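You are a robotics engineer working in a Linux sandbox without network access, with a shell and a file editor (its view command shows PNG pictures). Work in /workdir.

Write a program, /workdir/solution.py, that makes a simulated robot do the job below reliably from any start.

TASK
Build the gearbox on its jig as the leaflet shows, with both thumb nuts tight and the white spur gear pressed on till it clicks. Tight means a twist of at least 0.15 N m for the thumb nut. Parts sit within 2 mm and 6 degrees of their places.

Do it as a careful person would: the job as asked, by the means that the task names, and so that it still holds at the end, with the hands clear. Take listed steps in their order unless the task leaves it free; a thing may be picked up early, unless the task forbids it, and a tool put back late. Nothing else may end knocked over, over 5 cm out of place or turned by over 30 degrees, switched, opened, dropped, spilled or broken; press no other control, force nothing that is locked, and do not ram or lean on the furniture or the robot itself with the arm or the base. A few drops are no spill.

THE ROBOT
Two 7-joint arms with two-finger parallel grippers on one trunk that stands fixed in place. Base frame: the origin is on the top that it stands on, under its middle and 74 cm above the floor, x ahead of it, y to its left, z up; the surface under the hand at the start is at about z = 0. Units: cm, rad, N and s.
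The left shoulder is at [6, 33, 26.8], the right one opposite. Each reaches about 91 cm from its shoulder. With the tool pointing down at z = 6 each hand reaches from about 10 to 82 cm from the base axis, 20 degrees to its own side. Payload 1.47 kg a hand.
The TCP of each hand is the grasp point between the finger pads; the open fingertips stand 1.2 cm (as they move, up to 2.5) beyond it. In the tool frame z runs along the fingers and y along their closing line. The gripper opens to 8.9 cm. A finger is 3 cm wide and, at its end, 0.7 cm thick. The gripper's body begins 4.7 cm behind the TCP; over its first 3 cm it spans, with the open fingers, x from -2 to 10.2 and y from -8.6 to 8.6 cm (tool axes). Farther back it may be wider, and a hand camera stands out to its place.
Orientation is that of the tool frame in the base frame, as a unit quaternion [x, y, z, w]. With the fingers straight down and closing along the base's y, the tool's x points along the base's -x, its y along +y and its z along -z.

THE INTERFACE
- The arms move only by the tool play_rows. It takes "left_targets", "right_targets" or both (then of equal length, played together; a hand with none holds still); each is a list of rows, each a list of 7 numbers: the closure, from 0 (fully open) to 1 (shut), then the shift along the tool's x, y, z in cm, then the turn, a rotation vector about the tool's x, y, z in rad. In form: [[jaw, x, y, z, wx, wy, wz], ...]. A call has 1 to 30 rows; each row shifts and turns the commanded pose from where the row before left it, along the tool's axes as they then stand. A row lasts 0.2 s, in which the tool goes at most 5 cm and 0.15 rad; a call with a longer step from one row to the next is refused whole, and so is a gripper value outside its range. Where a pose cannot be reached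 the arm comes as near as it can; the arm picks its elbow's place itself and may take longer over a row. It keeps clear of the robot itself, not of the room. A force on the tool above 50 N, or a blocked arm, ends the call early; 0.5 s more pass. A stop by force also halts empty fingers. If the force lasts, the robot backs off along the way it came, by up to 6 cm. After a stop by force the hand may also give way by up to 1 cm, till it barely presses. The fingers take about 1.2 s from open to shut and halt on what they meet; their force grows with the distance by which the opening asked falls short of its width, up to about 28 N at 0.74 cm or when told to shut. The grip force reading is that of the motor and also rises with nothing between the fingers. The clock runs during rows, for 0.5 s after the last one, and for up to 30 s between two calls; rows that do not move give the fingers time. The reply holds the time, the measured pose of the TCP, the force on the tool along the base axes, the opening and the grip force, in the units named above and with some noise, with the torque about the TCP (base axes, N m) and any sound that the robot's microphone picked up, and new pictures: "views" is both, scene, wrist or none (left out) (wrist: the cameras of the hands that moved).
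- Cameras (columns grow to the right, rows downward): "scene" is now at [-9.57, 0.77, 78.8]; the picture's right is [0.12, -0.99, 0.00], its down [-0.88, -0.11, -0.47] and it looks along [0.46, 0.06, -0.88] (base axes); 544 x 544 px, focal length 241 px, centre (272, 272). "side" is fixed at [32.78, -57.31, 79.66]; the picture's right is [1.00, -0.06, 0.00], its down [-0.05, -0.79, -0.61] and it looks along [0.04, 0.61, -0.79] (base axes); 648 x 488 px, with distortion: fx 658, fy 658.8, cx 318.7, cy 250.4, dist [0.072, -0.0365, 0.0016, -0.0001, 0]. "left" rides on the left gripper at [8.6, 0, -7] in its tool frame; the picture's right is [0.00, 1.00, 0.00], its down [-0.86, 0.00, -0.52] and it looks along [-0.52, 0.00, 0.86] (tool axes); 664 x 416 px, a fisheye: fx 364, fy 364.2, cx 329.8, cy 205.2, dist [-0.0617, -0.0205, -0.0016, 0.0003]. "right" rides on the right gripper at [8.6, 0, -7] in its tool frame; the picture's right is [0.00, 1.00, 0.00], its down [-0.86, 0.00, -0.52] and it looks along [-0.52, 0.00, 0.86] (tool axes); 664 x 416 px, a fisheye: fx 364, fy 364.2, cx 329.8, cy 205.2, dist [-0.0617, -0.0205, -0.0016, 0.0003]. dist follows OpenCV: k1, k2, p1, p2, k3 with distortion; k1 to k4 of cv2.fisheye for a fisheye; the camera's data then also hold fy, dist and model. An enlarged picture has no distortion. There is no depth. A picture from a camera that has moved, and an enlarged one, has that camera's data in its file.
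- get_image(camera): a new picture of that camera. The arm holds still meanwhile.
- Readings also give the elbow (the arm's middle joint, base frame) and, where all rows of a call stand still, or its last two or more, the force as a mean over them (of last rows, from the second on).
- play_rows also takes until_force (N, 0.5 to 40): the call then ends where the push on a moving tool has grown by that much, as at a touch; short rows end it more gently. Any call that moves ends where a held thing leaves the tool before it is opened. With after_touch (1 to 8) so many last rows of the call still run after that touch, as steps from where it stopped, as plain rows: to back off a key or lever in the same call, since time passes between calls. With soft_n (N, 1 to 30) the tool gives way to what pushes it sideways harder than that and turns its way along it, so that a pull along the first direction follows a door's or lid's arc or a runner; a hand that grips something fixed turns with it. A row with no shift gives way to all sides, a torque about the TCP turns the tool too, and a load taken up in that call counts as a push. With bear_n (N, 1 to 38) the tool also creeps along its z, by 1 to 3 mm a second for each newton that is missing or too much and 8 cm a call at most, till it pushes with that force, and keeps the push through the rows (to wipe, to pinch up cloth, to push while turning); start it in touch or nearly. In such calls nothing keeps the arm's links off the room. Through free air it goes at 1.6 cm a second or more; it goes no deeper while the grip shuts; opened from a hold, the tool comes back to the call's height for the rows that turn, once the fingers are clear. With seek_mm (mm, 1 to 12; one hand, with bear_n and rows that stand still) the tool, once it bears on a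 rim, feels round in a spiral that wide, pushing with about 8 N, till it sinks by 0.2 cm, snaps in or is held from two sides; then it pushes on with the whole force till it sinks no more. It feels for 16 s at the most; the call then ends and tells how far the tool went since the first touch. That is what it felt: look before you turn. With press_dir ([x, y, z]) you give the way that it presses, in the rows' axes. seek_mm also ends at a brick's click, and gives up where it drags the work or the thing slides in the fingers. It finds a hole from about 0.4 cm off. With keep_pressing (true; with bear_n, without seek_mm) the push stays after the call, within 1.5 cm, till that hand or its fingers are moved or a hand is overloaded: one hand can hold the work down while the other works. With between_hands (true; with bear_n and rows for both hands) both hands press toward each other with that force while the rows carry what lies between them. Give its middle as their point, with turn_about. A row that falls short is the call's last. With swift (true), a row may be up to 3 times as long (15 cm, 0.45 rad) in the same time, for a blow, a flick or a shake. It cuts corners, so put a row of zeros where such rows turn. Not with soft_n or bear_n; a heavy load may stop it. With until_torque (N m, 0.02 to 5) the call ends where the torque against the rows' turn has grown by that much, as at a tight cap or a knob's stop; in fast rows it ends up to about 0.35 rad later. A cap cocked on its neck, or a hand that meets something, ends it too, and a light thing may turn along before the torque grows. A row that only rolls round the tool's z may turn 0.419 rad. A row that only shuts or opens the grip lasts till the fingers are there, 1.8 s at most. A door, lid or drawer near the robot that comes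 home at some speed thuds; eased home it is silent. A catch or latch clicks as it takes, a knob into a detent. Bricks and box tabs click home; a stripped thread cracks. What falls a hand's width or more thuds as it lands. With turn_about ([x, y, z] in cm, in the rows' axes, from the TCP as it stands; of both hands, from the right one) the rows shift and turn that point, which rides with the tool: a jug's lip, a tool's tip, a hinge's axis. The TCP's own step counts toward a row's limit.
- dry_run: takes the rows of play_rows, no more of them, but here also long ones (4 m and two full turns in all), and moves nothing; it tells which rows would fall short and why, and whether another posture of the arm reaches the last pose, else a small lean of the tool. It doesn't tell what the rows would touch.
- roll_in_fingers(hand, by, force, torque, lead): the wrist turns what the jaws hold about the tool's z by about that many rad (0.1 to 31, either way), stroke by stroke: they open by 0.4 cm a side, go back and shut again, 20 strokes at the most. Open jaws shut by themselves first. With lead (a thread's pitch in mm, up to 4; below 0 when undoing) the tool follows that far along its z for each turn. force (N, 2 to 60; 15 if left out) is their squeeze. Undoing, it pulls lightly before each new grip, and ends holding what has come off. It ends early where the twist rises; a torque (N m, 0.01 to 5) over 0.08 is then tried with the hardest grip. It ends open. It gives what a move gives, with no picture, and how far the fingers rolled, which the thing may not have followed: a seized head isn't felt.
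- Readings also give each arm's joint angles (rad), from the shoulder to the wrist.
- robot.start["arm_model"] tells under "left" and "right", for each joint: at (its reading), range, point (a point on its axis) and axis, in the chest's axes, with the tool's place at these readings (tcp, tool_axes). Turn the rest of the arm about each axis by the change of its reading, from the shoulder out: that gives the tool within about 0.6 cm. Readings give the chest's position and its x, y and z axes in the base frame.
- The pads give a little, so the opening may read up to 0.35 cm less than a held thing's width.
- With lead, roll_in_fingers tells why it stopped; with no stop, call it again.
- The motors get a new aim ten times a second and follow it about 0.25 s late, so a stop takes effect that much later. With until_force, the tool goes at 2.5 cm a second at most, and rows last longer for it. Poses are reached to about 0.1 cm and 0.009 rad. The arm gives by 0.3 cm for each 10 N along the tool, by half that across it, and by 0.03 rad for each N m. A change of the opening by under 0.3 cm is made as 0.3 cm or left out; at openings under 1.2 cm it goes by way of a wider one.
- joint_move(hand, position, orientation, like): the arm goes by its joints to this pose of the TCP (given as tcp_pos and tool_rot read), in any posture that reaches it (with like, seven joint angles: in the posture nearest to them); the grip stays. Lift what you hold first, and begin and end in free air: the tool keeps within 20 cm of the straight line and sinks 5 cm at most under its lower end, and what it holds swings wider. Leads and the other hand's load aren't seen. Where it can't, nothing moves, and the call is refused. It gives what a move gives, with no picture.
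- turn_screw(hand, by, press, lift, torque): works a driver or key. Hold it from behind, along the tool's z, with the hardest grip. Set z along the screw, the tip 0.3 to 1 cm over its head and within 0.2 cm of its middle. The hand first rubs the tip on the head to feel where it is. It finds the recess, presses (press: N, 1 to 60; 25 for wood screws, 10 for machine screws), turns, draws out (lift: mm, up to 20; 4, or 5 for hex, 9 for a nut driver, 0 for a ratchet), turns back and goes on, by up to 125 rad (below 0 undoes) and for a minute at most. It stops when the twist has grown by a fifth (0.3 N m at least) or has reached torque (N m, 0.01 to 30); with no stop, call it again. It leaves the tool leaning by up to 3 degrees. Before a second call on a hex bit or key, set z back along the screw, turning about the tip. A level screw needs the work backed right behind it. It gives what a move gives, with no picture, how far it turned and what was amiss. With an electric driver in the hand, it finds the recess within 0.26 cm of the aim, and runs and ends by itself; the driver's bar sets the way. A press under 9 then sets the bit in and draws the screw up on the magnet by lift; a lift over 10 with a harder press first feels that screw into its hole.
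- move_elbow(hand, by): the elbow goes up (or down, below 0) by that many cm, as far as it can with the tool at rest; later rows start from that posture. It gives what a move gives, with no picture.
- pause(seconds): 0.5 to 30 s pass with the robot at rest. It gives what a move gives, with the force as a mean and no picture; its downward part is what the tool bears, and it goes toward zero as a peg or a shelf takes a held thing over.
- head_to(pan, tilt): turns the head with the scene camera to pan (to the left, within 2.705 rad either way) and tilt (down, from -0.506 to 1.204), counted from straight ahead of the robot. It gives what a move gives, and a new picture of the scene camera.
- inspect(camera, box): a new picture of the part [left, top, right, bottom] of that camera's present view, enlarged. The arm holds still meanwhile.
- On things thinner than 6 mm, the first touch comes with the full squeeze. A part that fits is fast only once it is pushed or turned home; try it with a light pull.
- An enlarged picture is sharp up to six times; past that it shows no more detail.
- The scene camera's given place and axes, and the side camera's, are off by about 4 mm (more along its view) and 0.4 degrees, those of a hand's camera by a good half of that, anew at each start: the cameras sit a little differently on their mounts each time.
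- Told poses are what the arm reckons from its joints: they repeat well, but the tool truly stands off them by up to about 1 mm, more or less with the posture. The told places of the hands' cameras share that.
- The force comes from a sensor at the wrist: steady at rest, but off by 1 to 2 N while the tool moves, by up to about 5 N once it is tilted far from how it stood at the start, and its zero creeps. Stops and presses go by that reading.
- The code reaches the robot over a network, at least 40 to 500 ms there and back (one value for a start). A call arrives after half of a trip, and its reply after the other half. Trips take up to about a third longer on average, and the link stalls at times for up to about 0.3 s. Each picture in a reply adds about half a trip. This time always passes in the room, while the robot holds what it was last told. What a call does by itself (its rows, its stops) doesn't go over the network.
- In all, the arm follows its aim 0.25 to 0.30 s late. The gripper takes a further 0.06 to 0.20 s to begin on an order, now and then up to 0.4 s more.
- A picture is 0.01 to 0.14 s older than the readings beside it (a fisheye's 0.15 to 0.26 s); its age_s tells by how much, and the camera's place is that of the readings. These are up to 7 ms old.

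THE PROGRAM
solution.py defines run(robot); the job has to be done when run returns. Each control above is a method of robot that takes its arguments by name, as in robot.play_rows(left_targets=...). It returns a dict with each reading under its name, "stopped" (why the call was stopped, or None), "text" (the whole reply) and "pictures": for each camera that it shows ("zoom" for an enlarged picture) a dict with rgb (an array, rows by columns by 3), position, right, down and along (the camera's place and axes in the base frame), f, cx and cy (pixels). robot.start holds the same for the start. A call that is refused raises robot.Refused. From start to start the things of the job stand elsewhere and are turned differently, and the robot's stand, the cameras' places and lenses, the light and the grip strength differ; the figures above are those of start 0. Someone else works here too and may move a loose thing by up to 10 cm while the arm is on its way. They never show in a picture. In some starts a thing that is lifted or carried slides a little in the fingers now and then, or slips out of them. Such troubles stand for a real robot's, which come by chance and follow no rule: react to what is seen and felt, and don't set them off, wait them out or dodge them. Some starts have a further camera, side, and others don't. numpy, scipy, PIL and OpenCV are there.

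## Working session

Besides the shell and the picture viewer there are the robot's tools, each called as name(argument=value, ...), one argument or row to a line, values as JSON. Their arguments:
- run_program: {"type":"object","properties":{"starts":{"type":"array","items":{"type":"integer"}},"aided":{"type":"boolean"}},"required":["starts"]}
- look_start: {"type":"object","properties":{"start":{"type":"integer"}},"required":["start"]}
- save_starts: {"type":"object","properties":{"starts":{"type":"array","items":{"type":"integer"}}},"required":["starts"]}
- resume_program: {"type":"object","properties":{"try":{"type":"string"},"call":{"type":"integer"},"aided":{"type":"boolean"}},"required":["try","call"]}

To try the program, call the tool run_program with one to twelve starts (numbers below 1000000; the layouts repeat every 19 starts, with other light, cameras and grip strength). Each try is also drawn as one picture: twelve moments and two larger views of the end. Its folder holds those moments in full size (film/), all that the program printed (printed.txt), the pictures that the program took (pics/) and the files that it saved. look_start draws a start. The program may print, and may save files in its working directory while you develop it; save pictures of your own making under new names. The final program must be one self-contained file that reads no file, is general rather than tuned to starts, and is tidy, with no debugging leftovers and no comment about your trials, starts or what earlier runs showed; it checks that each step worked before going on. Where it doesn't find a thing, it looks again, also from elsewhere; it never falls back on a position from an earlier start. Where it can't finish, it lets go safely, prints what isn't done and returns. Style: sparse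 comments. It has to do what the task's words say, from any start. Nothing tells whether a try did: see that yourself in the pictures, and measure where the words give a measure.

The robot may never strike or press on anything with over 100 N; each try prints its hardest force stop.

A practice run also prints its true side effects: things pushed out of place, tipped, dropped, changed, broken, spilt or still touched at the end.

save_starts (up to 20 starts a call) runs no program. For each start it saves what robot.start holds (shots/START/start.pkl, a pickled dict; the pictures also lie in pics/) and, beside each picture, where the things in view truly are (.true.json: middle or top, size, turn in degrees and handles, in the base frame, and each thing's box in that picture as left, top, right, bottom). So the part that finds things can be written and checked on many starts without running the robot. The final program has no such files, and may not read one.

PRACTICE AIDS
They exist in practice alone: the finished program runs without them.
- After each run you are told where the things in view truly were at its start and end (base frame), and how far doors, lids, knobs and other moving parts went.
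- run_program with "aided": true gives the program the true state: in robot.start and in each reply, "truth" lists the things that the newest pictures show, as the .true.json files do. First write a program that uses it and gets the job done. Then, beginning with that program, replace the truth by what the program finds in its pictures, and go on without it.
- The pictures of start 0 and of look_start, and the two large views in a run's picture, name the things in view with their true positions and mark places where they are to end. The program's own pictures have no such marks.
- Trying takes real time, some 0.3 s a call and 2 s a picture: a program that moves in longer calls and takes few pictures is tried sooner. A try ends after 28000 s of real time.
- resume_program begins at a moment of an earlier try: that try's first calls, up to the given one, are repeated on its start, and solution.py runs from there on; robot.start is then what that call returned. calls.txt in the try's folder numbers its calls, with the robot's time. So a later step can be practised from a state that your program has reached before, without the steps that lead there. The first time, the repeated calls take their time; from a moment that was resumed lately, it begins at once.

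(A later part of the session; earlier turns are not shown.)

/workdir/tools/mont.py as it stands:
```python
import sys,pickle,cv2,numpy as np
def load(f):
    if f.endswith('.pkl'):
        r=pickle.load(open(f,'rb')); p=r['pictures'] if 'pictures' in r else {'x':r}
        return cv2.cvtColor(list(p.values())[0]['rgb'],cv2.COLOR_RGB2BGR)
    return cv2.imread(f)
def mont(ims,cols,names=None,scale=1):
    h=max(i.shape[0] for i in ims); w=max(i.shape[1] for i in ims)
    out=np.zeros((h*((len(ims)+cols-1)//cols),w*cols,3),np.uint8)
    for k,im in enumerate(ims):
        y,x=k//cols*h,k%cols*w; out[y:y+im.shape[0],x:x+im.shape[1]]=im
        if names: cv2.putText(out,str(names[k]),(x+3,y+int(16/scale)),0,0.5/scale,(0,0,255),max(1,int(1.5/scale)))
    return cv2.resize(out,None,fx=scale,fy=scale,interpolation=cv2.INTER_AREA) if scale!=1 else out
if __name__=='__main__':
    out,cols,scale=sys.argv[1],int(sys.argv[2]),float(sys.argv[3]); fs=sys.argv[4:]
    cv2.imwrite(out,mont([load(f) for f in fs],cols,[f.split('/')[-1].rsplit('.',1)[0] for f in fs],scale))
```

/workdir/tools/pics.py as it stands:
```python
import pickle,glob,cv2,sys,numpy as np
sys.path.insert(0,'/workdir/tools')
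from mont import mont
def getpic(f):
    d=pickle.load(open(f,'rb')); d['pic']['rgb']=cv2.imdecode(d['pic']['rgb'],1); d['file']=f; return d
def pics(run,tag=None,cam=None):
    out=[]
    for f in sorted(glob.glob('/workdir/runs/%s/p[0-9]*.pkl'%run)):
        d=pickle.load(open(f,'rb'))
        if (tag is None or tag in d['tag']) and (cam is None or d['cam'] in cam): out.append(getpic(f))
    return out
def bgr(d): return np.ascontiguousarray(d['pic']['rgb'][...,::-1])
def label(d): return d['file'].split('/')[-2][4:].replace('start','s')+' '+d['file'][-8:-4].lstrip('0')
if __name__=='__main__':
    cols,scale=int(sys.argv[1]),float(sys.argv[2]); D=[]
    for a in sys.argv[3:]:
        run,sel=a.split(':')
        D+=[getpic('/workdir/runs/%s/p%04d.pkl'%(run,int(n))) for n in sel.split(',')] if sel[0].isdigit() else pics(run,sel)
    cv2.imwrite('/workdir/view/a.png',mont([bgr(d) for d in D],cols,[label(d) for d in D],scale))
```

```bash
cd /workdir; W=150 tools/lg 039_start101 461 535 | grep  'pic\|!!' | cut -c1-170; python3 tools/pics.py 4 0.58 039_start101:333,336,341,355,358,363,386,423
```

```text
 pic271 locate: thumb[23.45 -6.38 0.59] t1 s0.77 TRUE d[0.05 0.02 -0.01] t0
 pic274 sharpen: thumb[23.44 -6.37 0.59] t1 s0.83 TRUE d[0.04 0.03 -0.01] t0
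 pic279 check_hold: in tool [0.02 0.02 2.92] axis [-0.01 -0.01 -1.] s0.83 TRUE d[0.06 -0.03 0.] t0
!! right thumb nut: the thumb nut slipped out
 pic284 absorb: gear [30,-19,0.6:1.47 42,-33,0.6:1.21] beari[17,16,0.6:1.47 41,-34,0.6:1.15] top p[] idler[] outpu[] spur [29,-23,2.0:1.12 25,-12,3.6:0.63] b
 pic289 pic290 pic291 pic292 pic293 pic294 pic295 pic296 pic297 pic298 absorb: gear [30,-19,0.6:1.47 42,-33,0.6:1.21] beari[17,16,0.6:1.47 41,-34,0.6:1.15] top p[] idler[
 pic301 assembly: d [0.06 -0.01 -0.01] yaw 0.0003
 pic304 locate: thumb[15.34 -14.17 0.09] t7 s0.52 TRUE d[0.34 0.13 -0.51] t0
 pic306 locate: thumb[14.98 -14.16 0.74] t2 s0.80 TRUE d[-0.02 0.14 0.14] t0
 pic309 sharpen: thumb[15.04 -14.3 0.57] t1 s0.85 TRUE d[0.04 -0. -0.03] t0
```

View /workdir/view/a.png

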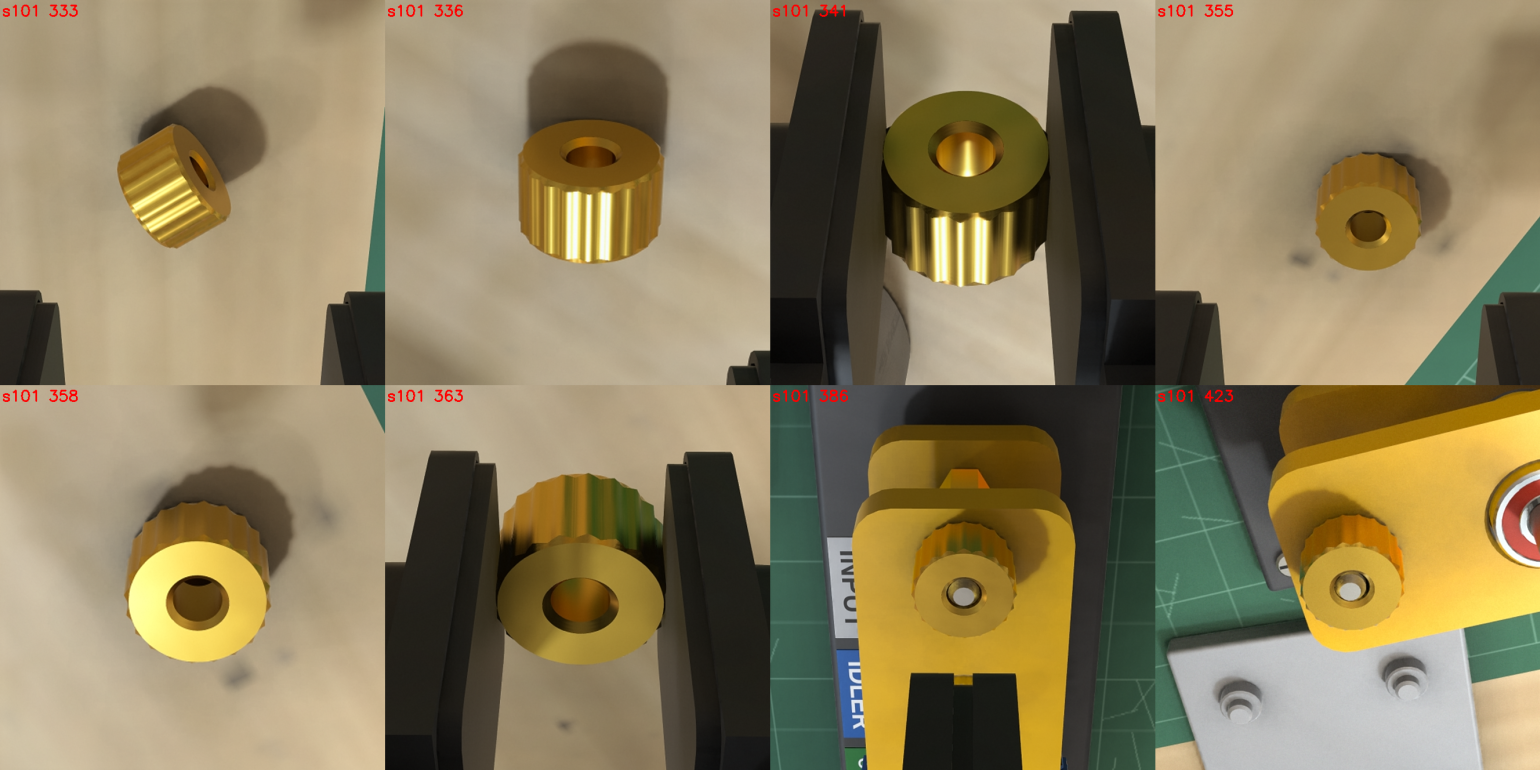

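```bash
cd /workdir; wc -l src/*; cat src/i_job.py
```

```text
    64 src/a_head.py
   117 src/b_kin.py
    71 src/c_solid.py
   223 src/d_parts.py
   381 src/e_vision.py
   293 src/f_arm.py
   133 src/g_bench.py
   176 src/h_plan.py
   626 src/i_job.py
  2084 total


# ---------------------------------------------------------------- the job

STEPS = ([(BEARING, y, 2.4) for y in POCKETS]
         + [(OUTPUT, POCKETS[0], 2.5), (IDLER, POCKETS[1], 2.5), (INPUT, POCKETS[2], 2.5), (PLATE, 0.0, 5.4)]
         + [(BEARING, y, 5.8) for y in POCKETS] + [(NUT, y, 6.3) for y in POSTS] + [(SPUR, POCKETS[2], 6.6)])
NUT_TORQUE, NUT_LEAD = 0.2, 1.0
NUT_RUN = 32  # A nut that goes tight after less of a turn may be cocked on its stud.
# The score from which a part counts as seen on its seat, and from how high up it can still be brought home.
SEATED = {BEARING: 0.45, OUTPUT: 0.4, IDLER: 0.4, INPUT: 0.4, PLATE: 0.45, NUT: 0.4, SPUR: 0.4}
NEARLY_HOME = {BEARING: 0.55, OUTPUT: 0.25, IDLER: 0.25, INPUT: 0.25, PLATE: 0.3, NUT: 1.1, SPUR: 1.0}


class NotFound(Trouble):
    """A part is nowhere to be seen."""


def describe(step):
    kind, y, z = step
    place = dict(zip(POCKETS + POSTS, ('output', 'idler', 'input', 'right', 'left')))[y]
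    return '%s %s bearing' % ('lower' if z < 4 else 'upper', place) if kind is BEARING else (place + ' ') * (kind is NUT) + kind.name


def likely_depth(seen, taken, height, ray):
    """A shift along the line of sight: a held part tends to stay where it was taken, or else to slide down."""
    slid = seen.p + height * seen.axis - taken.p - height * taken.axis
    plain = norm(np.cross(slid, ray))
    trust = (np.array([0.04, 0.04, 0.06]) + plain * np.array([0.5, 0.5, 2])) ** -2
    return -ray * (trust @ (slid * ray)) / (trust @ ray ** 2 + (0.3 if seen.kind is INPUT else 0.12) ** -2)


def grounded(thing, ray):
    """Slides a part along the line of sight toward the bench or the board that it seems to rest on."""
    for level in (0, BOARD_SHOULDERS) if thing.kind is BEARING and abs(thing.axis[2]) > 0.999 else (0,):
        sunk = level + thing.kind.depth(thing.R) - thing.middle[2]
        if sunk > -0.3 and (sunk < 0.3 or not level):
            return thing.shifted(max(0.6 * sunk, sunk - 0.12) * ray / ray[2])
    return thing


class Job:
    def __init__(self, robot):
        self.robot, self.bench = robot, Bench()
        self.arms = [Arm(robot, side, self.bench) for side in ('left', 'right')]
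        self.arms[0].other, self.arms[1].other = self.arms[::-1]
        self.arm = self.last_view = self.begun = None
        self.scene_error = np.zeros(3)
        self.failed, self.awkward, self.mends, self.turned = [], [], 0, 0
        self.troubles = Trouble, robot.Refused, ValueError

    # ---- getting to know the bench

    def stow(self):
        """Lifts the arms out of the way. While the walls are unknown, they go no farther out than they are."""
        middles, radii = (np.concatenate(v) for v in zip(*(a.kin.body(q, a.hand()) for a in self.arms for q in (a.q, a.parked))))
        ends, low = (middles + radii[:, None]).max(0) + 1.4, min(a.p[2] for a in self.arms) - 3.5
        self.bench.room = (self.bench.room[:2] or [wall(ends * Y, -Y), wall(ends * X, -X)]) + [block([80, 0, 0], [55, 200, min(low, 35)])]
        for arm in sorted(self.arms, key=lambda a: -abs(a.p[1])):
            with suppress(Trouble):
                arm.park()
                arm.stowed = True

    def scene(self, box=None):
        reply = self.robot.get_image(camera='scene') if box is None else self.robot.inspect(camera='scene', box=box)
        view = View(next(iter(reply['pictures'].values())))
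        view.eye += self.scene_error
        middles, radii = (np.concatenate(v) for v in zip(*(a.balls() for a in self.arms)))
        view.blockers = middles, radii - 0.5
        return view

    def find_jig(self):
        for pan in (None, 0.0, 0.6, -0.6):
            if pan is not None:
                self.robot.head_to(pan=pan, tilt=1.1)
            wide = self.scene()
            found = scout(JIG, overhead([wide], [0, -70], [75, 70], 4), MAST)
            if found and found[0].score > 0.62:
                jig = found[0].shifted(found[0].p[2] / (found[0].middle - wide.eye)[2] * (wide.eye - found[0].middle))
                self.bench.set_out(jig)
                self.find_leaflets(wide)
                return True
        return False

    def find_leaflets(self, wide):
        """The gearbox's leaflet stands behind the jig, and that of the next job to its right."""
        self.bench.leaflets = []
        for y in (0, -64):
            start = Thing(LEAFLET, self.bench.jig.p * [1, 1, 0] + [22, y, 0])
            leaflet = climb(start, [wide], [3, 7, 0, 0, 0, 0.08], [2.5, 2.5, 2, 1.5, 1.2, 1, 0.8, 0.6, 0.5, 0.5], tries=400)
            self.bench.leaflets += [leaflet.shifted(-X)] if leaflet.score > 0.4 else [start.shifted([-5, s, 0]) for s in (-10, 10)]

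    def use(self, arm):
        """Makes an arm the working one. The first time, it learns its camera's place by turning it over the jig."""
        arm.other.park()
        self.arm = arm
        if arm.jig is not None:
            return arm
        jig, bench = self.bench.jig, self.bench
        arm.grip(FULL_OPENING)
        options = [(0.3 * k, jig.p + (12 + 4 * k) * Z + 3 * k * unit((jig.p - arm.kin.shoulder) * [1, 1, 0]), facing(a), ())
                   for k in range(3) for a in np.arange(8) * PI / 4]
        q = arm.choose(options, arm.hand())[1]
        if q is None:
            raise Trouble('the %s arm cannot get over the jig' % arm.side)
        views = []
        for roll in np.array([-2.3, -0.77, 0.77, 2.3]) * (1 if arm.q[6] < 0 else -1):
            turned = np.r_[q[:6], roll]
            if arm.clearance(turned[None], arm.hand(), bench.solids())[0] > 0:
                arm.travel(turned)
                views.append(arm.look(jig.p + 2.9 * Z, 9.5))
        cover = solids_of(bench.built)
        ways = [refine(jig.shifted(0, a * Z), views, cover, [0.5, 0.5, 0, 0, 0, 0.03]) for a in (0, PI)]
        jig = settle(max(ways, key=lambda t: t.score), views, [1, 1, 0, 0.003, 0.003, 0.1], cover,
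                     reaches=(0.4, 0.25, 0.15, 0.1, 0.07, 0.05, 0.04, 0.04), calibrate=arm)
        if jig.score < 0.25:
            raise Trouble('the %s camera does not make out the jig' % arm.side)
        arm.jig = jig
        if arm.other.jig is None:
            bench.jig = jig
        return arm

    def survey(self, any_way_up=True):
        """Looks the whole work area over with the head camera, in enlarged pieces."""
        bench = self.bench
        for arm in self.arms:
            arm.park()
        wide = self.scene()
        self.find_leaflets(wide)
        low, high = bench.spots.min(0), bench.spots.max(0)
        size, views = (high - low) / 3, [wide]
        for i, j in np.ndindex(3, 3):
            corners = low + size * (np.array([[0, 0, 0], [0, 1, 0], [1, 0, 0], [1, 1, 0]]) + [i, j, 0])
            uv = wide.project(corners)
            box = np.r_[np.clip(uv.min(0) - 3, 0, wide.size - 40), np.clip(uv.max(0) + 3, 40, wide.size)]
            views.append(self.scene([int(b) for b in box]))
        seen = refine(bench.jig, [overhead(views, bench.jig.p - 16, bench.jig.p + 16, 16)], NOTHING, [0.5, 0.5, 0, 0, 0, 0])
        if not bench.built:
            self.scene_error += bench.jig.p - seen.p
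            for view in views:
                view.eye += bench.jig.p - seen.p
        bench.unseen[:] = True
        bench.absorb(overhead(views, low, high, 16), any_way_up)

    def by_nearness(self, point):
        return sorted(self.arms, key=lambda a: abs(norm((a.kin.shoulder - point)[:2]) - 40) + 12 * (a is not self.arm))

    def visit(self, point, reach, arms=None, unlike=()):
        """Brings a hand camera to where it sees a place. False if neither can get there."""
        for limit in (4, np.inf):
            for arm in arms or self.by_nearness(point):
                cost, q, _ = arm.vantage(point, reach, unlike)
                if cost < limit:
                    with suppress(NoWay):
                        self.use(arm).travel(q)
                        return True
        return False

    def glance(self, point, any_way_up=True):
        if self.visit(point, 29):
            self.bench.absorb(overhead([self.arm.look(point, 15)], point - 17, point + 17, 16), any_way_up)

    def sweep(self, kinds, any_way_up=True, where=None):
        """Looks with the hand cameras where the head camera did not see, as long as one of the kinds is missing."""
        bench = self.bench
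        where = (bench.spots[:, 0] > 3) & (norm(bench.spots - bench.jig.p) < 38) if where is None else where
        while (bench.unseen & where).any() and set(kinds) & set(bench.missing()):
            spots = bench.spots[bench.unseen & where]
            likely = np.exp(-norm(spots - bench.jig.p) / 15)
            point = spots[((norm(spots[:, None] - spots) < 9) @ likely).argmax()]
            self.glance(point, any_way_up)
            bench.unseen &= norm(bench.spots - point) > 4.5

    def find(self, kind):
        """A lead to a loose part, looked for ever more thoroughly."""
        bench = self.bench

        def uncover():
            if kind is not SPUR:
                with suppress(NotFound):
                    self.set_aside(self.find(SPUR))
                    self.survey()

        def everywhere():
            bench.unseen[:] = True
            self.sweep([kind], where=True)

        for search in (None, self.survey, lambda: self.sweep([kind]), uncover, everywhere):
            if search:
                search()
            leads = [t for t in bench.leads[kind] if t.score > SURELY[kind]]
            if leads:
                return max(leads, key=lambda t: min(t.score, SURELY[kind] + 0.25) - 0.002 * norm(t.p - bench.jig.p))
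            for lead in bench.leads[kind][:6 if search is everywhere else 2 if search else 0]:
                thing = self.examine(lead)
                if thing:
                    return thing
        bench.mistaken = []
        raise NotFound('no loose %s was found' % kind.name)

    def examine(self, lead, arms=None, tries=2):
        """The part as a hand camera finds it near a lead, or None."""
        bench, kind = self.bench, lead.kind
        eyes, thing = [], lead
        while len(eyes) < tries and self.visit(lead.middle, 19 if kind.round else 23, arms, eyes):
            view = self.arm.look(lead.middle, kind.size + 2.3)
            eyes.append(view.eye)
            thing = locate(thing.shifted((lead.middle - thing.middle) / 2), view, 2.2, (0, bench.support(lead.middle, 3)), bench.cover())
            if thing.score > CLOSE[kind] and bench.plausible(thing):
                bench.forget(lead)
                self.last_view = view
                return bench.remember(grounded(thing.levelled(), thing.middle - view.eye))
            if thing.score < CLOSE[kind] - 0.15:
                break
        bench.forget(lead)
        if lead.score < SURELY[kind] + 0.1:
            bench.mistaken.append(lead)
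        return None

    def make_sure(self, thing):
        """Examines the doubtful leads next to a thing, so that only real parts count as being in the way."""
        for _ in range(5):
            doubtful = [t for t in self.bench.loose() if t is not thing and t.kind in CLOSE and t.score <= SURELY[t.kind]
                        and distance(thing.middle, t.solids()) < thing.kind.size + 3]
            if doubtful:
                self.examine(doubtful[0], tries=1)

    # ---- taking parts

    def seat(self, arm, step):
        kind, y, z = step
        jig = arm.jig or self.bench.jig
        return Thing(kind, jig.p + jig.R @ [0, y, z], jig.R)

    def best_grasp(self, thing, step, seen_from=None):
        """The arm to take a part with, its posture above it and the grasp."""
        best = np.inf, None, None, None
        for arm in self.by_nearness(thing.middle):
            extra = 0.4 * (arm is not self.arm) + 0.2 * (arm.jig is None)
            if extra + 0.8 < best[0]:
                seat = step and self.seat(arm, step)
                cost, q, grasp = plan_grasp(arm, thing, seat, self.failed, seen_from)
                if q is not None and grasp.direct:
                    cost += 0.5 * min(plan_seating(arm, thing.relative(grasp.p, grasp.R), 0, seat, q, thing)[0], 8)
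                if cost + extra < best[0]:
                    best = cost + extra, arm, q, grasp
        return best[1:]

    def take(self, lead, step):
        """Picks up the part at a lead and lifts it into free air."""
        bench, kind = self.bench, lead.kind
        self.make_sure(lead)
        arm = self.best_grasp(lead, step)[0]
        thing = self.examine(lead, arm and [arm, arm.other])
        if thing is None:
            self.glance(lead.middle)
            raise Trouble('the %s is not where it was' % kind.name)
        for other in bench.over(thing, -0.1) if step else ():
            if other.middle[2] > thing.middle[2]:
                self.set_aside(other)
                return self.take(thing, step)
        views = [self.last_view]
        for _ in range(3):
            arm, q, grasp = self.best_grasp(thing, step, views[0].eye if len(views) == 1 else None)
            if arm is None:
                for other in sorted(bench.parts(thing), key=lambda t: norm(t.middle - thing.middle))[:step is not None]:
                    if distance(thing.middle, other.solids()) < kind.size + 3:
                        self.set_aside(other)
                        return self.take(thing, step)
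                thing.score = SURELY[kind] + 0.01
                if any(norm(place - thing.middle) < 1.5 for place in self.awkward):
                    self.drag(thing)
                self.awkward.append(thing.middle)
                raise Trouble('the %s could not be grasped where it lay' % kind.name)
            self.use(arm).grip(grasp.opening)
            arm.travel(q)
            views.append(arm.look(thing.middle, kind.size + 1.5))
            seen = thing
            if hidden(thing.balls()[:, :3], views[-1].eye, solids_of(bench.built)).mean() < 0.5:
                seen = sharpen(thing, [views[0], views[-1]], bench.cover()).levelled()
                if seen.score < CLOSE[kind] - 0.14:
                    raise Trouble('the %s is no longer there' % kind.name)
                seen = grounded(seen, seen.middle - views[-1].eye)
            swing = rot(np.cross(thing.axis, seen.axis)) if kind.round else seen.R @ thing.R.T
            grasp = grasp.moved(seen.middle + swing @ (grasp.p - thing.middle), swing @ grasp.R)
            bench.forget(thing)
            thing = bench.remember(seen)
            if norm(rotvec(swing)) < 0.25 and grasp.room(kind, bench.clutter(thing.middle, kind.size + 14, thing)) > -0.05:
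                return self.close_on(arm, thing, grasp)
        raise Trouble('no steady view of the %s' % kind.name)

    def close_on(self, arm, thing, grasp):
        kind, high, high_R = thing.kind, arm.aim.copy(), arm.aim_R.copy()
< truncated lines 305-332 >
...), (start, _) = option[3]
                self.use(arm).grip(0)
                arm.travel(q)
                arm.play(arm.rows_to([(end + 0.6 * Z, 0.5), (start + 0.6 * Z, 0.3), (start - 0.4 * Z, 0.1)], R), until_force=4)
                if norm(arm.p - start) < 0.5:
                    arm.push(5, arm.still(4) + arm.rows_to([(arm.aim + end - start, 0.25)], R))
                arm.line(end + 0.6 * Z, step=0.5)
                arm.rise()
                self.bench.forget(thing)
                return self.glance(thing.middle + end - start)

    def check_hold(self, arm, half=None):
        """Sees how the part sits in the fingers. Returns the picture."""
        thing = arm.held.carried(arm.p, arm.R)
        view = arm.look(thing.middle, half or thing.kind.size + 1)

        def fit(wide):
            spread = np.array([0.15 * wide, 0.02, 0.15 * wide, 0.02, 0.08 * wide, 0.02])
            return rated(settle(refine(thing, [view], NOTHING, spread, arm.R), [view], spread * 1.5, NOTHING, arm.R), view, NOTHING)

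        seen = fit(1)
        if seen.score < 0.55:
            slid = fit(3)
            seen = slid if slid.score > max(0.55, seen.score + 0.12) else seen
        if seen.score > 0.35:
            ray = frame(seen.middle - view.eye, arm.R[:, 0])
            seen = seen.shifted(likely_depth(seen, arm.taken.carried(arm.p, arm.R), HOLDS[seen.kind][arm.hold][1], ray[:, 2]))
            arm.held = settle(seen, [view], [0.1, 0.03, 0, 0.03, 0.1, 0.03], NOTHING, ray, (0.06, 0.05, 0.04)).relative(arm.p, arm.R)
        return view

    def put_down(self, arm):
        """Sets the held part on a bare place, as nearly upright as the grasp allows."""
        self.check_hold(arm)
        held, hand = arm.held, arm.hand()
        _, p, R = settings(held, arm.hold) or (0, (held.kind.depth(arm.R @ held.R) * Z - arm.R @ held.middle), arm.R)
        turns = rot(np.arange(12)[:, None] * PI / 6 * Z)
        options = []
        for n, spot in enumerate(self.bench.free_spots(arm.p)):
            clutter = self.bench.clutter(spot, 25)
            for low, axes in zip(spot + turns @ p, turns @ R):
                if spare(hand, low + 0.5 * Z, axes, clutter) > 0.3:
                    options.append((0.1 * n + arm.random.random(), above(arm, hand, low, axes), axes, [(low, axes)]))
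        _, q, option = arm.choose(options, hand)
        if q is None:
            raise Trouble('no place to put the %s down' % held.kind.name)
        arm.travel(q)
        low, R = option[3][0]
        arm.play(arm.rows_to([(low + 1.2 * Z, 0.5), (low - 0.4 * Z, 0.1)], R), until_force=3)
        self.bench.remember(held.carried(arm.p, arm.R))
        arm.release()
        arm.line(arm.aim - 2.5 * R[:, 2], step=0.7)
        arm.rise()

    def set_aside(self, lead):
        self.put_down(self.take(lead, None))

    # ---- putting parts in

    def assembly(self, arm, view):
        """Fits the gearbox as built so far to a picture, to make up for how the arm stands."""
        parts = [Thing(JIG, np.zeros(3))] + [Thing(kind, [0, y, z]) for kind, y, z in STEPS[:len(self.bench.built)]]
        edges = [np.c_[t.kind.edges[:, :3] + t.p, t.kind.edges[:, 3:]] for t in parts if t.kind in (JIG, PLATE, BEARING)]
        whole = Thing(Kind('gearbox', [t.solids() for t in parts], edges, [JIG.paint], []), arm.jig.p, arm.jig.R)
        cover = solids_of([arm.held.carried(arm.p, arm.R)] if arm.held else [])
        seen = settle(whole, [view], [0.06, 0.06, 0.02, 0, 0, 0.003], cover, reaches=(0.12, 0.08, 0.05))
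        return Thing(JIG, seen.p, seen.R) if seen.score > 0.3 else arm.jig

    def line_up(self, arm, step):
        """The tool pose that puts the held part on its seat, from a picture of both."""
        kind, y, z = step
        view = self.check_hold(arm, kind.size + (2.5 if kind.round else 0.5))
        jig = self.assembly(arm, view)
        now = arm.R @ arm.held.R
        if kind.round:
            R = frame(jig.axis, now[:, 0]) @ arm.held.R.T
        else:
            R = frame(jig.axis, jig.R[:, 0] * np.sign(now[:, 0] @ jig.R[:, 0])) @ arm.held.R.T
        return jig.p + jig.R @ [0, y, z] - R @ arm.held.p, R

    def insert(self, arm, step):
        """Brings the held part down on its seat. False if it cannot go in the way it is held."""
        kind, y, z = step
        clear = max(ENTRY[kind], (7.7 if y > 0 else 6.7) - z if kind is BEARING and z > 4 else 0)
        self.check_hold(arm)
        _, q, option = plan_seating(arm, arm.held, arm.hold, self.seat(arm, step), slack=0.14)
        if q is None:
            return False
        arm.travel(q)
        high, (p, R) = option[1], option[3][0]
        if high[2] > p[2] + clear + 1.5:
            arm.line(p + (clear + 1.2) * Z, R, step=0.5, until_force=5)
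        for offset in 0.12 * np.array([[0, 0], [0, 0], [1, 0], [-1, 0], [2, 0], [-2, 0], [0, 1], [0, -1]]):
            p, R = self.line_up(arm, step)
            p = p + frame(Z, R[:, 0])[:, :2] @ offset
            if (spare(hand_balls(arm.opening), p + (LET_GO[kind] + 0.17) * Z, R, self.bench.solids()) < 0
                    or kind is SPUR and tilt_of(-R[:, 2]) > 0.2):
                break
            if kind in (IDLER, INPUT):
                p = self.mesh(arm, p, R)
            else:
                arm.line(p + (clear + 0.6) * Z, R, step=0.4, until_force=5)
                arm.line(p - 0.15 * Z, R, step=0.1, until_force=3.5)
            enough = p[2] + LET_GO[kind] + 0.22
            if arm.p[2] > enough:
                arm.jiggle(arm.held, 0.12 if kind.round else 0.01)
            if arm.p[2] < enough:
                return True
            arm.line(p + (clear + 1.2) * Z, R, step=0.4)
        arm.line(high, step=1)
        return False

    def mesh(self, arm, p, R):
        """Sets a gear on its bearing just beside its neighbour, and slides it into mesh. Returns the seating as felt."""
        foot, turned = p + R @ arm.held.p, rot(-0.25 * Z) @ R
        ray = foot - arm.camera(p, R)[0]
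        beside = foot + 0.4 * arm.jig.R[:, 1] + 0.6 * Z - turned @ arm.held.p
        arm.line(beside + 0.9 * Z, turned, step=0.4, until_force=5)
        if arm.line(beside - 0.5 * Z, turned, step=0.08, until_force=3)['stopped'] and abs(arm.p[2] - beside[2]) < 0.45:
            p = p + 0.8 * (arm.p[2] - beside[2]) * ray / ray[2]
        arm.push(2.5, arm.rows_to([(np.r_[p[:2], arm.aim[2]], 0.04)], R) + arm.still(10))
        return p

    def hover(self, arm, step, height, opening, turn=0.0):
        """Brings the empty hand over a seat, fingers down. Returns where its tips will be at some height above that."""
        seat, hand = self.seat(arm, step).p, hand_balls(opening)
        up = (fingertip(min(opening, 2)) + height) * Z
        arm.grip(opening)
        arm.rise()
        poses = [[(seat + up, facing(a + t)) for t in (0, turn, 0, -turn)] for a in np.arange(12) * PI / 6]
        clutter = self.bench.clutter(seat, 16, margin=0.4)
        options = [(0, above(arm, hand, *then[0]), then[0][1], then) for then in poses
                   if spare(hand, seat + up + 0.2 * Z, then[0][1], clutter) > 0]
        q = arm.choose(options, hand)[1]
        if q is None:
            raise Trouble('no room for the hand')
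        arm.travel(q)
        jig = self.assembly(arm, arm.look(seat, 6))
        return jig.p + jig.R @ [0, *step[1:]] + up

    def press_bearing(self, arm, step):
        """Pushes a released bearing home with the fingertips, one each side of its bore."""
        top = self.seat(arm, step).p + (BEARING.height + fingertip(1.2)) * Z
        arm.line(arm.aim + 1.5 * Z, step=0.7)
        arm.line(top + 1.0 * Z, frame(-Z, arm.R[:, 0]), step=0.5, until_force=5)
        arm.grip(1.25)
        arm.line(top - 0.3 * Z, step=0.1, until_force=5)
        if arm.p[2] > top[2] + 0.12:
            arm.bear(14)
        return arm.p[2] < top[2] + 0.14

    def press_spur(self, arm):
        for force in (23, 29, 36):
            heard = arm.bear(force)['text'].partition('heard')[2]
            if 'snap' in heard or 'click' in heard:
                return True
        return False

    def tighten(self, arm, step, height):
        """Runs a nut that stands so high above its seat down its stud, and tightens it."""
        if arm.line(self.hover(arm, step, height + 0.25, 3.0, 0.8), step=0.25, until_force=4.5)['stopped']:
            return False
        for _ in range(6):
            reply = arm.roll(25, NUT_TORQUE, NUT_LEAD)
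            self.turned += reply['fingers rolled']
            if reply['stopped']:
                return 'torque asked' in reply['stopped']
        return False

    def height_on_seat(self, arm, step, heights=(0.0,)):
        """How far above its seat the camera finds a part, if it sits straight there."""
        kind, y, z = step
        view = arm.look(self.seat(arm, step).middle, kind.size + (2.5 if kind.round else 0.5))
        jig = self.assembly(arm, view)
        seat, cover = Thing(kind, jig.p + jig.R @ [0, y, z], jig.R), solids_of([jig] + self.bench.built)
        found = [refine(seat.shifted(up * Z), [view], cover, [0.05, 0.05, 0.1] + [0.04 if kind.round else 0.01] * 3) for up in heights]
        found = [rated(settle(t, [view], [0.04, 0.04, 0.3, 0.1, 0.1, 0.1], cover), view, cover) for t in found]
        seen = max(found, key=lambda t: t.score)
        ray = unit(seen.middle - view.eye)  # The picture tells least along the line of sight.
        seen = seen.shifted(-ray * ((seen.p - seat.p)[:2] @ ray[:2]) / (ray[:2] @ ray[:2] + 0.28)).relative(seat.p, seat.R)
        return seen.p[2] if seen.score > SEATED[kind] and norm(seen.p[:2]) < 0.25 and tilt_of(seen.axis) < 0.1 else np.inf

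    def mount(self, step):
        kind, lead = step[0], None
        self.make_sure(self.seat(self.arm, step))
        for other in in_the_way(self.bench, self.seat(self.arm, step))[:2]:
            if other.kind is kind:
                lead = other
            elif other in self.bench.loose():
                self.set_aside(other)
        arm = self.take(lead or self.find(kind), step)
        self.begun, self.mends, self.turned = step, 0, 0
        if not self.insert(arm, step):
            self.put_down(arm)
            self.begun = None
            raise Trouble('the %s had to be set down' % kind.name)
        done = kind is not SPUR or self.press_spur(arm)
        arm.release()
        if kind is BEARING:
            done = self.press_bearing(arm, step)
        if kind is NUT:
            done = self.tighten(arm, step, LET_GO[NUT])
        self.confirm(arm, step, done)

    def confirm(self, arm, step, done):
        arm.line(arm.aim + 1.5 * Z, step=0.5)
        arm.rise(12.5 - arm.aim[2] + 3 * (step[2] > 4))
        if not (done and (NUT_RUN < self.turned < 2 * NUT_RUN or self.height_on_seat(arm, step) < 0.33)):
            raise Trouble('the %s is not in its place' % step[0].name)
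        self.bench.built.append(self.seat(arm, step))

    def make_good(self, step):
        """Brings home a part that an earlier attempt left on its seat. False if none sits straight there."""
        kind, seat = step[0], self.seat(self.arm, step)
        self.mends += 1
        arms = sorted(self.arms, key=lambda a: norm(a.kin.shoulder - seat.p), reverse=self.mends == 2)
        if not self.visit(seat.middle, 19 if kind.round else 23, arms if self.mends > 1 else None):
            return False
        arm, done = self.arm, True
        height = self.height_on_seat(arm, step, (0, 0.4, 0.8))
        if height > NEARLY_HOME[kind] or self.mends > 3:
            if kind in self.bench.missing():
                self.examine(Thing(kind, seat.p, seat.R, EXAMINED), tries=1)
            return False
        self.bench.leads[kind] = [t for t in self.bench.leads[kind] if norm(t.middle - seat.middle) > 1.9]
        if kind is BEARING:
            self.hover(arm, step, BEARING.height, 1.25)
            done = self.press_bearing(arm, step)
        if kind is NUT:
            done = self.tighten(arm, step, max(height, 0))
        if kind is SPUR:
            arm.line(self.hover(arm, step, 0.6, 2.3) - 0.2 * Z, step=0.15, until_force=4.5)
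            self.press_spur(arm)
        self.confirm(arm, step, done)
        return True

    def search_near(self, lost):
        """Looks for a dropped part under where it fell, and failing that all over the bench."""
        bench, kind, point = self.bench, lost.kind, lost.middle * [1, 1, 0]
        self.glance(point)
        doubtful = [t for t in bench.leads[kind] if t.score <= SURELY[kind] and norm(t.middle - point) < 9]
        for lead in sorted(doubtful, key=lambda t: 0.02 * norm(t.middle - point) - t.score)[:2]:
            if kind in bench.missing():
                self.examine(lead)
        if kind in bench.missing():
            self.survey()

    def recover(self, trouble):
        """Empties the working hand, brings it into free air and looks for what it has lost."""
        for arm in [self.arm] * 4 if self.arm else ():
            try:
                if isinstance(trouble, Lost):
                    arm.held = None
                arm.rise()
                if arm.held is not None:
                    self.put_down(arm)
                if isinstance(trouble, Lost):
                    self.search_near(trouble.thing)
                return
            except self.troubles as again:
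                trouble = again

    def persist(self, step):
        patience = 16
        while patience > 0:
            try:
                if not (self.begun is step and self.make_good(step)):
                    self.mount(step)
                return
            except self.troubles as trouble:
                print('%s: %s' % (describe(step), trouble))
                patience -= 6 if isinstance(trouble, NotFound) else 1
                self.recover(trouble)
        raise Trouble('gave up on the ' + describe(step))

    def get_ready(self):
        for _ in range(6):
            self.stow()
            if self.find_jig() and all(arm.stowed for arm in self.arms):
                break
        else:
            raise Trouble('the jig was not found' if self.bench.jig is None else 'an arm could not be lifted out of the way')
        for arm in self.by_nearness(self.bench.jig.p):
            with suppress(*self.troubles):
                self.use(arm)
        with suppress(*self.troubles):
            self.survey(any_way_up=False)
            self.sweep([PLATE, BEARING], any_way_up=False)

    def build(self):
        self.get_ready()
        for step in STEPS:
            self.persist(step)


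def run(robot):
    job = Job(robot)
    try:
        job.build()
    except job.troubles as trouble:
        print('Stopped: %s. Not done: %s.' % (trouble, ', '.join(describe(s) for s in STEPS[len(job.bench.built):])))
        job.recover(trouble)
    try:
        for arm in job.arms:
            arm.park()
    except job.troubles as trouble:
        print('The arms stay where they are: %s.' % trouble)
```

```bash
cd /workdir; sed -n 300,335p src/i_job.py; cat src/h_plan.py
```

```text
                arm.held = arm.taken = centred(thing.relative(arm.p, arm.R), height)
                arm.hold = grasp.hold
                self.bench.forget(thing)
                out = thing.axis if tilt_of(thing.axis) < 0.8 and kind is INPUT else Z
                if not arm.play(arm.rows_to([(arm.aim + out, 0.2), (grasp.exit + out - Z, 0.5)], arm.aim_R), until_force=12)['stopped']:
                    arm.rise()
                    return arm
                arm.line(grasp.p, step=0.3, until_force=5)
                arm.held = None
            arm.grip(grasp.opening)
        self.failed.append(grasp)
        arm.line(grasp.near, step=1)
        arm.line(high, high_R)
        self.glance(thing.middle)
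        raise Trouble('the grasp of the %s failed' % kind.name)

    def drag(self, thing):
        """Draws a part out of a tight place with the fingertips on its top."""
        for arm in self.by_nearness(thing.middle):
            _, q, option = plan_drag(arm, thing)
            if q is not None:
                (end, R), (start, _) = option[3]
                self.use(arm).grip(0)
                arm.travel(q)
                arm.play(arm.rows_to([(end + 0.6 * Z, 0.5), (start + 0.6 * Z, 0.3), (start - 0.4 * Z, 0.1)], R), until_force=4)
                if norm(arm.p - start) < 0.5:
                    arm.push(5, arm.still(4) + arm.rows_to([(arm.aim + end - start, 0.25)], R))
                arm.line(end + 0.6 * Z, step=0.5)
                arm.rise()
                self.bench.forget(thing)
                return self.glance(thing.middle + end - start)

    def check_hold(self, arm, half=None):
        """Sees how the part sits in the fingers. Returns the picture."""
        thing = arm.held.carried(arm.p, arm.R)
        view = arm.look(thing.middle, half or thing.kind.size + 1)


# ---------------------------------------------------------------- planning grasps

# Where a part can be held: radius, height on its axis, and how far the fingertips reach past that point.
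# It goes into the gearbox by the first hold; the second serves to turn it upright.
HOLDS = {BEARING: [(1.1, 0.5, 0.32)], NUT: [(0.98, 0.75, 0.45)], PLATE: [(2.2, 0.55, 0.3)],
         OUTPUT: [(0.4, 3.6, 0.5), (2.69, 1.2, 0.5)], IDLER: [(0.4, 3.6, 0.5), (2.69, 2.2, 0.5)],
         INPUT: [(0.4, 4.1, 0.8), (1.19, 2.2, 0.5)], SPUR: [(0.85, 1.15, 0.4), (2.36, 0.3, 0.25)]}
# How far above its seat a part first meets the gearbox, and how far above it the fingers can let go.
ENTRY = {BEARING: 0.5, OUTPUT: 0.6, IDLER: 0.9, INPUT: 0.9, PLATE: 2.3, NUT: 1.2, SPUR: 1.1}
LET_GO = {BEARING: 0.4, OUTPUT: 0, IDLER: 0, INPUT: 0, PLATE: 0, NUT: 0.6, SPUR: 0.1}
OVER_GEARBOX = 9.4


def spare(balls, p, R, solids):
    """The room round some balls in the tool frame, for one tool pose or an array of them."""
    return (distance(balls[:, :3] @ R.swapaxes(-1, -2) + p[..., None, :], solids) - balls[:, 3]).min(-1)


def above(arm, hand, p, R, least=0.0):
    """The first place straight above a pose at which the hand counts as being in free air."""
    wide = hand + np.outer(np.maximum(1.0, 0.3 * hand[:, 3]) + 0.15, [0, 0, 0, 1])
    up = max(least, TRAVEL_HEIGHT + 0.2 - ((hand[:, :3] @ R.T + p)[:, 2] - hand[:, 3]).min()) + np.arange(0, 16.0)
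    free = spare(wide, p + up[:, None] * Z, R, arm.world.solids()) > 0
    return p + up[free.argmax()] * Z


def spins(kind):
    return rot(np.arange(0, 2 * PI, PI / 12 if kind.round else PI)[:, None] * Z)


def grip_pose(kind, hold, along, pitch, shift, reach):
    """Where the tool is when it holds a part, in the part's axes."""
    radius, height, _ = HOLDS[kind][hold]
    tool = facing(np.array(0.0 if kind.round else PI / 2)) @ rot(pitch * Y)
    return np.array([0, along, height]) + tool @ [shift, 0, reach - fingertip(2 * radius)], tool


def seatings(held, hold, seat, solids, slack=0.0):
    """Tool poses that put a held part on its seat with the hand clear, as (cost, p, R)."""
    kind, width = held.kind, 2 * HOLDS[held.kind][hold][0]
    if hold or tilt_of(-held.axis) > (0.14 if kind is SPUR else 0.9):
        return []
    R = seat.R @ spins(kind) @ held.R.T
    p = seat.p - R @ held.p
    balls = np.r_[hand_balls(width), hand_balls(width + 0.9)]
    room = spare(balls, p + (LET_GO[kind] + slack) * Z, R, solids)
    sideways = spare(balls, p + (LET_GO[kind] + 0.7) * Z, R, solids)
    return [(0.8 * max(0.5 - s, 0), *pose) for r, s, *pose in zip(room, sideways, p, R) if r > -0.04]


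def in_the_way(bench, seat):
    """Loose parts that keep a part or the hand from a seat."""
    held = Thing(seat.kind, np.zeros(3)).relative(*grip_pose(seat.kind, 0, 0, 0, 0, HOLDS[seat.kind][0][2]))
    return bench.over(seat.shifted(-0.5 * Z), 0.3) + [t for t in bench.parts() if not seatings(held, 0, seat, grown(t.solids(), 0.4))]


def plan_seating(arm, held, hold, seat, start=None, but=None, slack=0.0):
    hand = np.r_[hand_balls(2 * HOLDS[held.kind][hold][0]), held.balls()]
    options = [(cost, above(arm, hand, p, R, OVER_GEARBOX - seat.p[2]), R, [(p, R)])
               for cost, p, R in seatings(held, hold, seat, arm.world.clutter(seat.p, 16, but, 0.4), slack)]
    return arm.choose(options, hand, start)


def settings(held, hold):
    """Attitudes in which a held part can be set down on the bench, as (cost, tool axes, tool place over the spot)."""
    kind, balls = held.kind, hand_balls(2 * HOLDS[held.kind][hold][0] + 0.4)
    upright = held.R.T if kind not in (BEARING, NUT) or held.axis[2] < 0 else rot(PI * X) @ held.R.T
    for lean in np.arange(0, 2.7, 0.13):
        for sign in (1, -1):
            R = rot(sign * lean * upright[:, 1]) @ upright
            p = kind.depth(R @ held.R) * Z - R @ held.middle
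            if R[2, 2] < -0.35 and spare(balls, p, R, BENCH) > 0.1:
                return lean, p, R
    return None


def grips(kind):
    """Ways to take a part, as (cost, hold, place along it, pitch, shift along the tool's x, reach, opening)."""
    for hold, (radius, _, reach) in enumerate(HOLDS[kind]):
        for along in (0,) if kind.round else (0, -1.8, 1.8, -3.6, 3.6):
            for pitch in np.array([0, 0.2, 0.4, 0.6, 0.8, 1.05, 1.3, 1.6, 1.9] if kind.round else [0, 0.2, 0.4]):
                for sign in (1, -1) if pitch else (1,):
                    for shift in (0, -0.8, 0.8) if kind.round else (0,):
                        for less in (0, 0.25) if reach > 0.35 else (0,):
                            for gap in (1.4, 0.7):
                                cost = (2 * hold + 0.1 * abs(along) + 1.2 * pitch + 0.45 * abs(shift) + 1.6 * less
                                        + 0.5 * (1.4 - gap))
                                yield cost, hold, along, sign * pitch, shift, reach - less, 2 * radius + gap


class Grasp:
    """The hand comes in along its fingers from `near`. After a long way in, it also leaves that way."""

    def __init__(self, hold, opening, direct, p, R, back=2.5):
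        self.hold, self.opening, self.direct, self.p, self.R, self.back = hold, opening, direct, p, R, back
        self.near = p - back * R[:, 2]
        self.exit = self.near + Z if back > 2.5 else p + 3 * Z

    def moved(self, p, R):
        return Grasp(self.hold, self.opening, self.direct, p, R, self.back)

    def room(self, kind, solids):
        way = np.r_[np.linspace(self.p, self.near, int(self.back + 0.5)), np.linspace(self.p + Z, self.exit, 3),
                    [self.near + 2 * Z, self.near + 5 * Z, self.exit + 3 * Z]]
        return spare(grasp_balls(kind, self.hold, self.opening), way, self.R, solids).min()


def grasp_balls(kind, hold, opening):
    return np.r_[hand_balls(opening), hand_balls(2 * HOLDS[kind][hold][0] + 0.2)]


def plan_grasp(arm, thing, seat, failed=(), seen_from=None):
    """The best grasp of a part that is to go on its seat, or without a seat to be set down, as (cost, posture, grasp)."""
    kind, bench = thing.kind, arm.world
    clutter = bench.clutter(thing.middle, kind.size + 16, thing)
    at_seat = seat and bench.clutter(seat.p, 16, thing, 0.4)
    best, upright = (np.inf, None, None), thing.R @ spins(kind)
    for cost, hold, along, pitch, shift, reach, opening in sorted(grips(kind)):
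        if cost + 0.3 > best[0]:
            break
        tcp, tool = grip_pose(kind, hold, along, pitch, shift, reach)
        R, p, radius = upright @ tool, thing.p + upright @ tcp, HOLDS[kind][hold][0]
        balls, wider = grasp_balls(kind, hold, opening), kind.solids[kind.solids[:, 3] > radius + 0.01]
        usable = (R[:, 2, 2] < -0.35) & (spare(balls, p, R, clutter) > 0.04)
        if (not usable.any() or spare(balls, tcp, tool, kind.solids) < -0.02
                or spare(hand_balls(2 * radius), tcp, tool, wider) < 0.1):
            continue
        held = Thing(kind, np.zeros(3)).relative(tcp, tool)
        direct = seat is not None and bool(seatings(held, hold, seat, at_seat))
        if not direct:
            setting = settings(held, hold)
            if setting is None or setting[0] > max(tilt_of(thing.axis) - 0.4, 0.3):
                continue
            cost += 2.5 * (seat is not None) + 2 * setting[0]
        options, hand = [], hand_balls(opening)
        for k in np.nonzero(usable)[0] if cost + 0.3 < best[0] else ():
            extra = 0.7 * tilt_of(-R[k][:, 2]) ** 2 + 2 * abs(R[k][2, 1]) ** 2
            extra += sum(2 * np.exp(-norm(rotvec(f.R.T @ R[k])) ** 2 / 0.3) for f in failed if norm(f.p - p[k]) < 3)
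            ways = (Grasp(hold, opening, direct, p[k], R[k], back) for back in (2.5, 6) if cost + extra < best[0])
            grasp = next((g for g in ways if g.room(kind, clutter) > 0.04), None)
            if grasp is not None:
                extra += 2.5 * max(0.7 - grasp.moved(p[k] + 0.6 * Z, R[k]).room(kind, clutter), 0) + 0.1 * (grasp.back - 2.5)
                high = above(arm, hand, grasp.near, R[k])
                if seen_from is not None:
                    extra += max(0, 0.45 - norm(unit(high + R[k] @ CAMERA_PLACE - thing.middle) - unit(seen_from - thing.middle)))
                if cost + extra < best[0]:
                    options.append((cost + extra, high, R[k], [(grasp.near, R[k]), (p[k], R[k])], grasp))
        total, q, option = arm.choose(options, hand)
        if total < best[0]:
            best = total, q, option[4]
    return best


def plan_drag(arm, thing, length=4.5):
    """How the tips of the shut fingers can draw a part toward more room, as (cost, posture, option)."""
    clutter, hand, balls = arm.world.clutter(thing.middle, 24, thing), hand_balls(0), thing.balls()
    beside, tips = clutter[clutter[:, 2] > -10], hand[hand[:, 2] > fingertip(0) - 0.5]
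    top = np.r_[thing.middle[:2], (balls[:, 2] + balls[:, 3]).max()]
    leans = (rot(np.array([0.4, 0.7, 0.9, 1.0, 1.1])[:, None] * Y)[:, None] @ spins(NUT)).reshape(-1, 3, 3)
    options = []
    for a in np.arange(48) * PI / 24:
        pull = length * heading(a)
        room = distance(thing.middle + pull, beside)
        if room < distance(thing.middle, beside) + 1 or spare(balls, np.linspace(0.3 * pull, pull, 4), np.eye(3), beside).min() < 0:
            continue
        for R in facing(a + PI) @ leans:
            corner = min(tips[:, :3] @ R.T - tips[:, 3:] * Z, key=lambda c: c[2])
            p = top - 0.15 * heading(a) - corner
            if spare(hand, p, R, clutter) > 0.2:
                clear = spare(hand, p + np.linspace(0, 1.3, 6)[:, None] * pull + np.array([0, 0.6])[:, None, None] * Z, R, clutter).min()
                high = above(arm, hand, p + pull, R)
                if min(clear, spare(hand, np.linspace(p + pull, high, 6), R, clutter).min()) > 0.2:
                    options.append((max(6 - room, 0) + 5 * max(0.8 - clear, 0) + 1 + R[2, 2], high, R, [(p + pull, R), (p, R)]))
    return arm.choose(options, hand)
```

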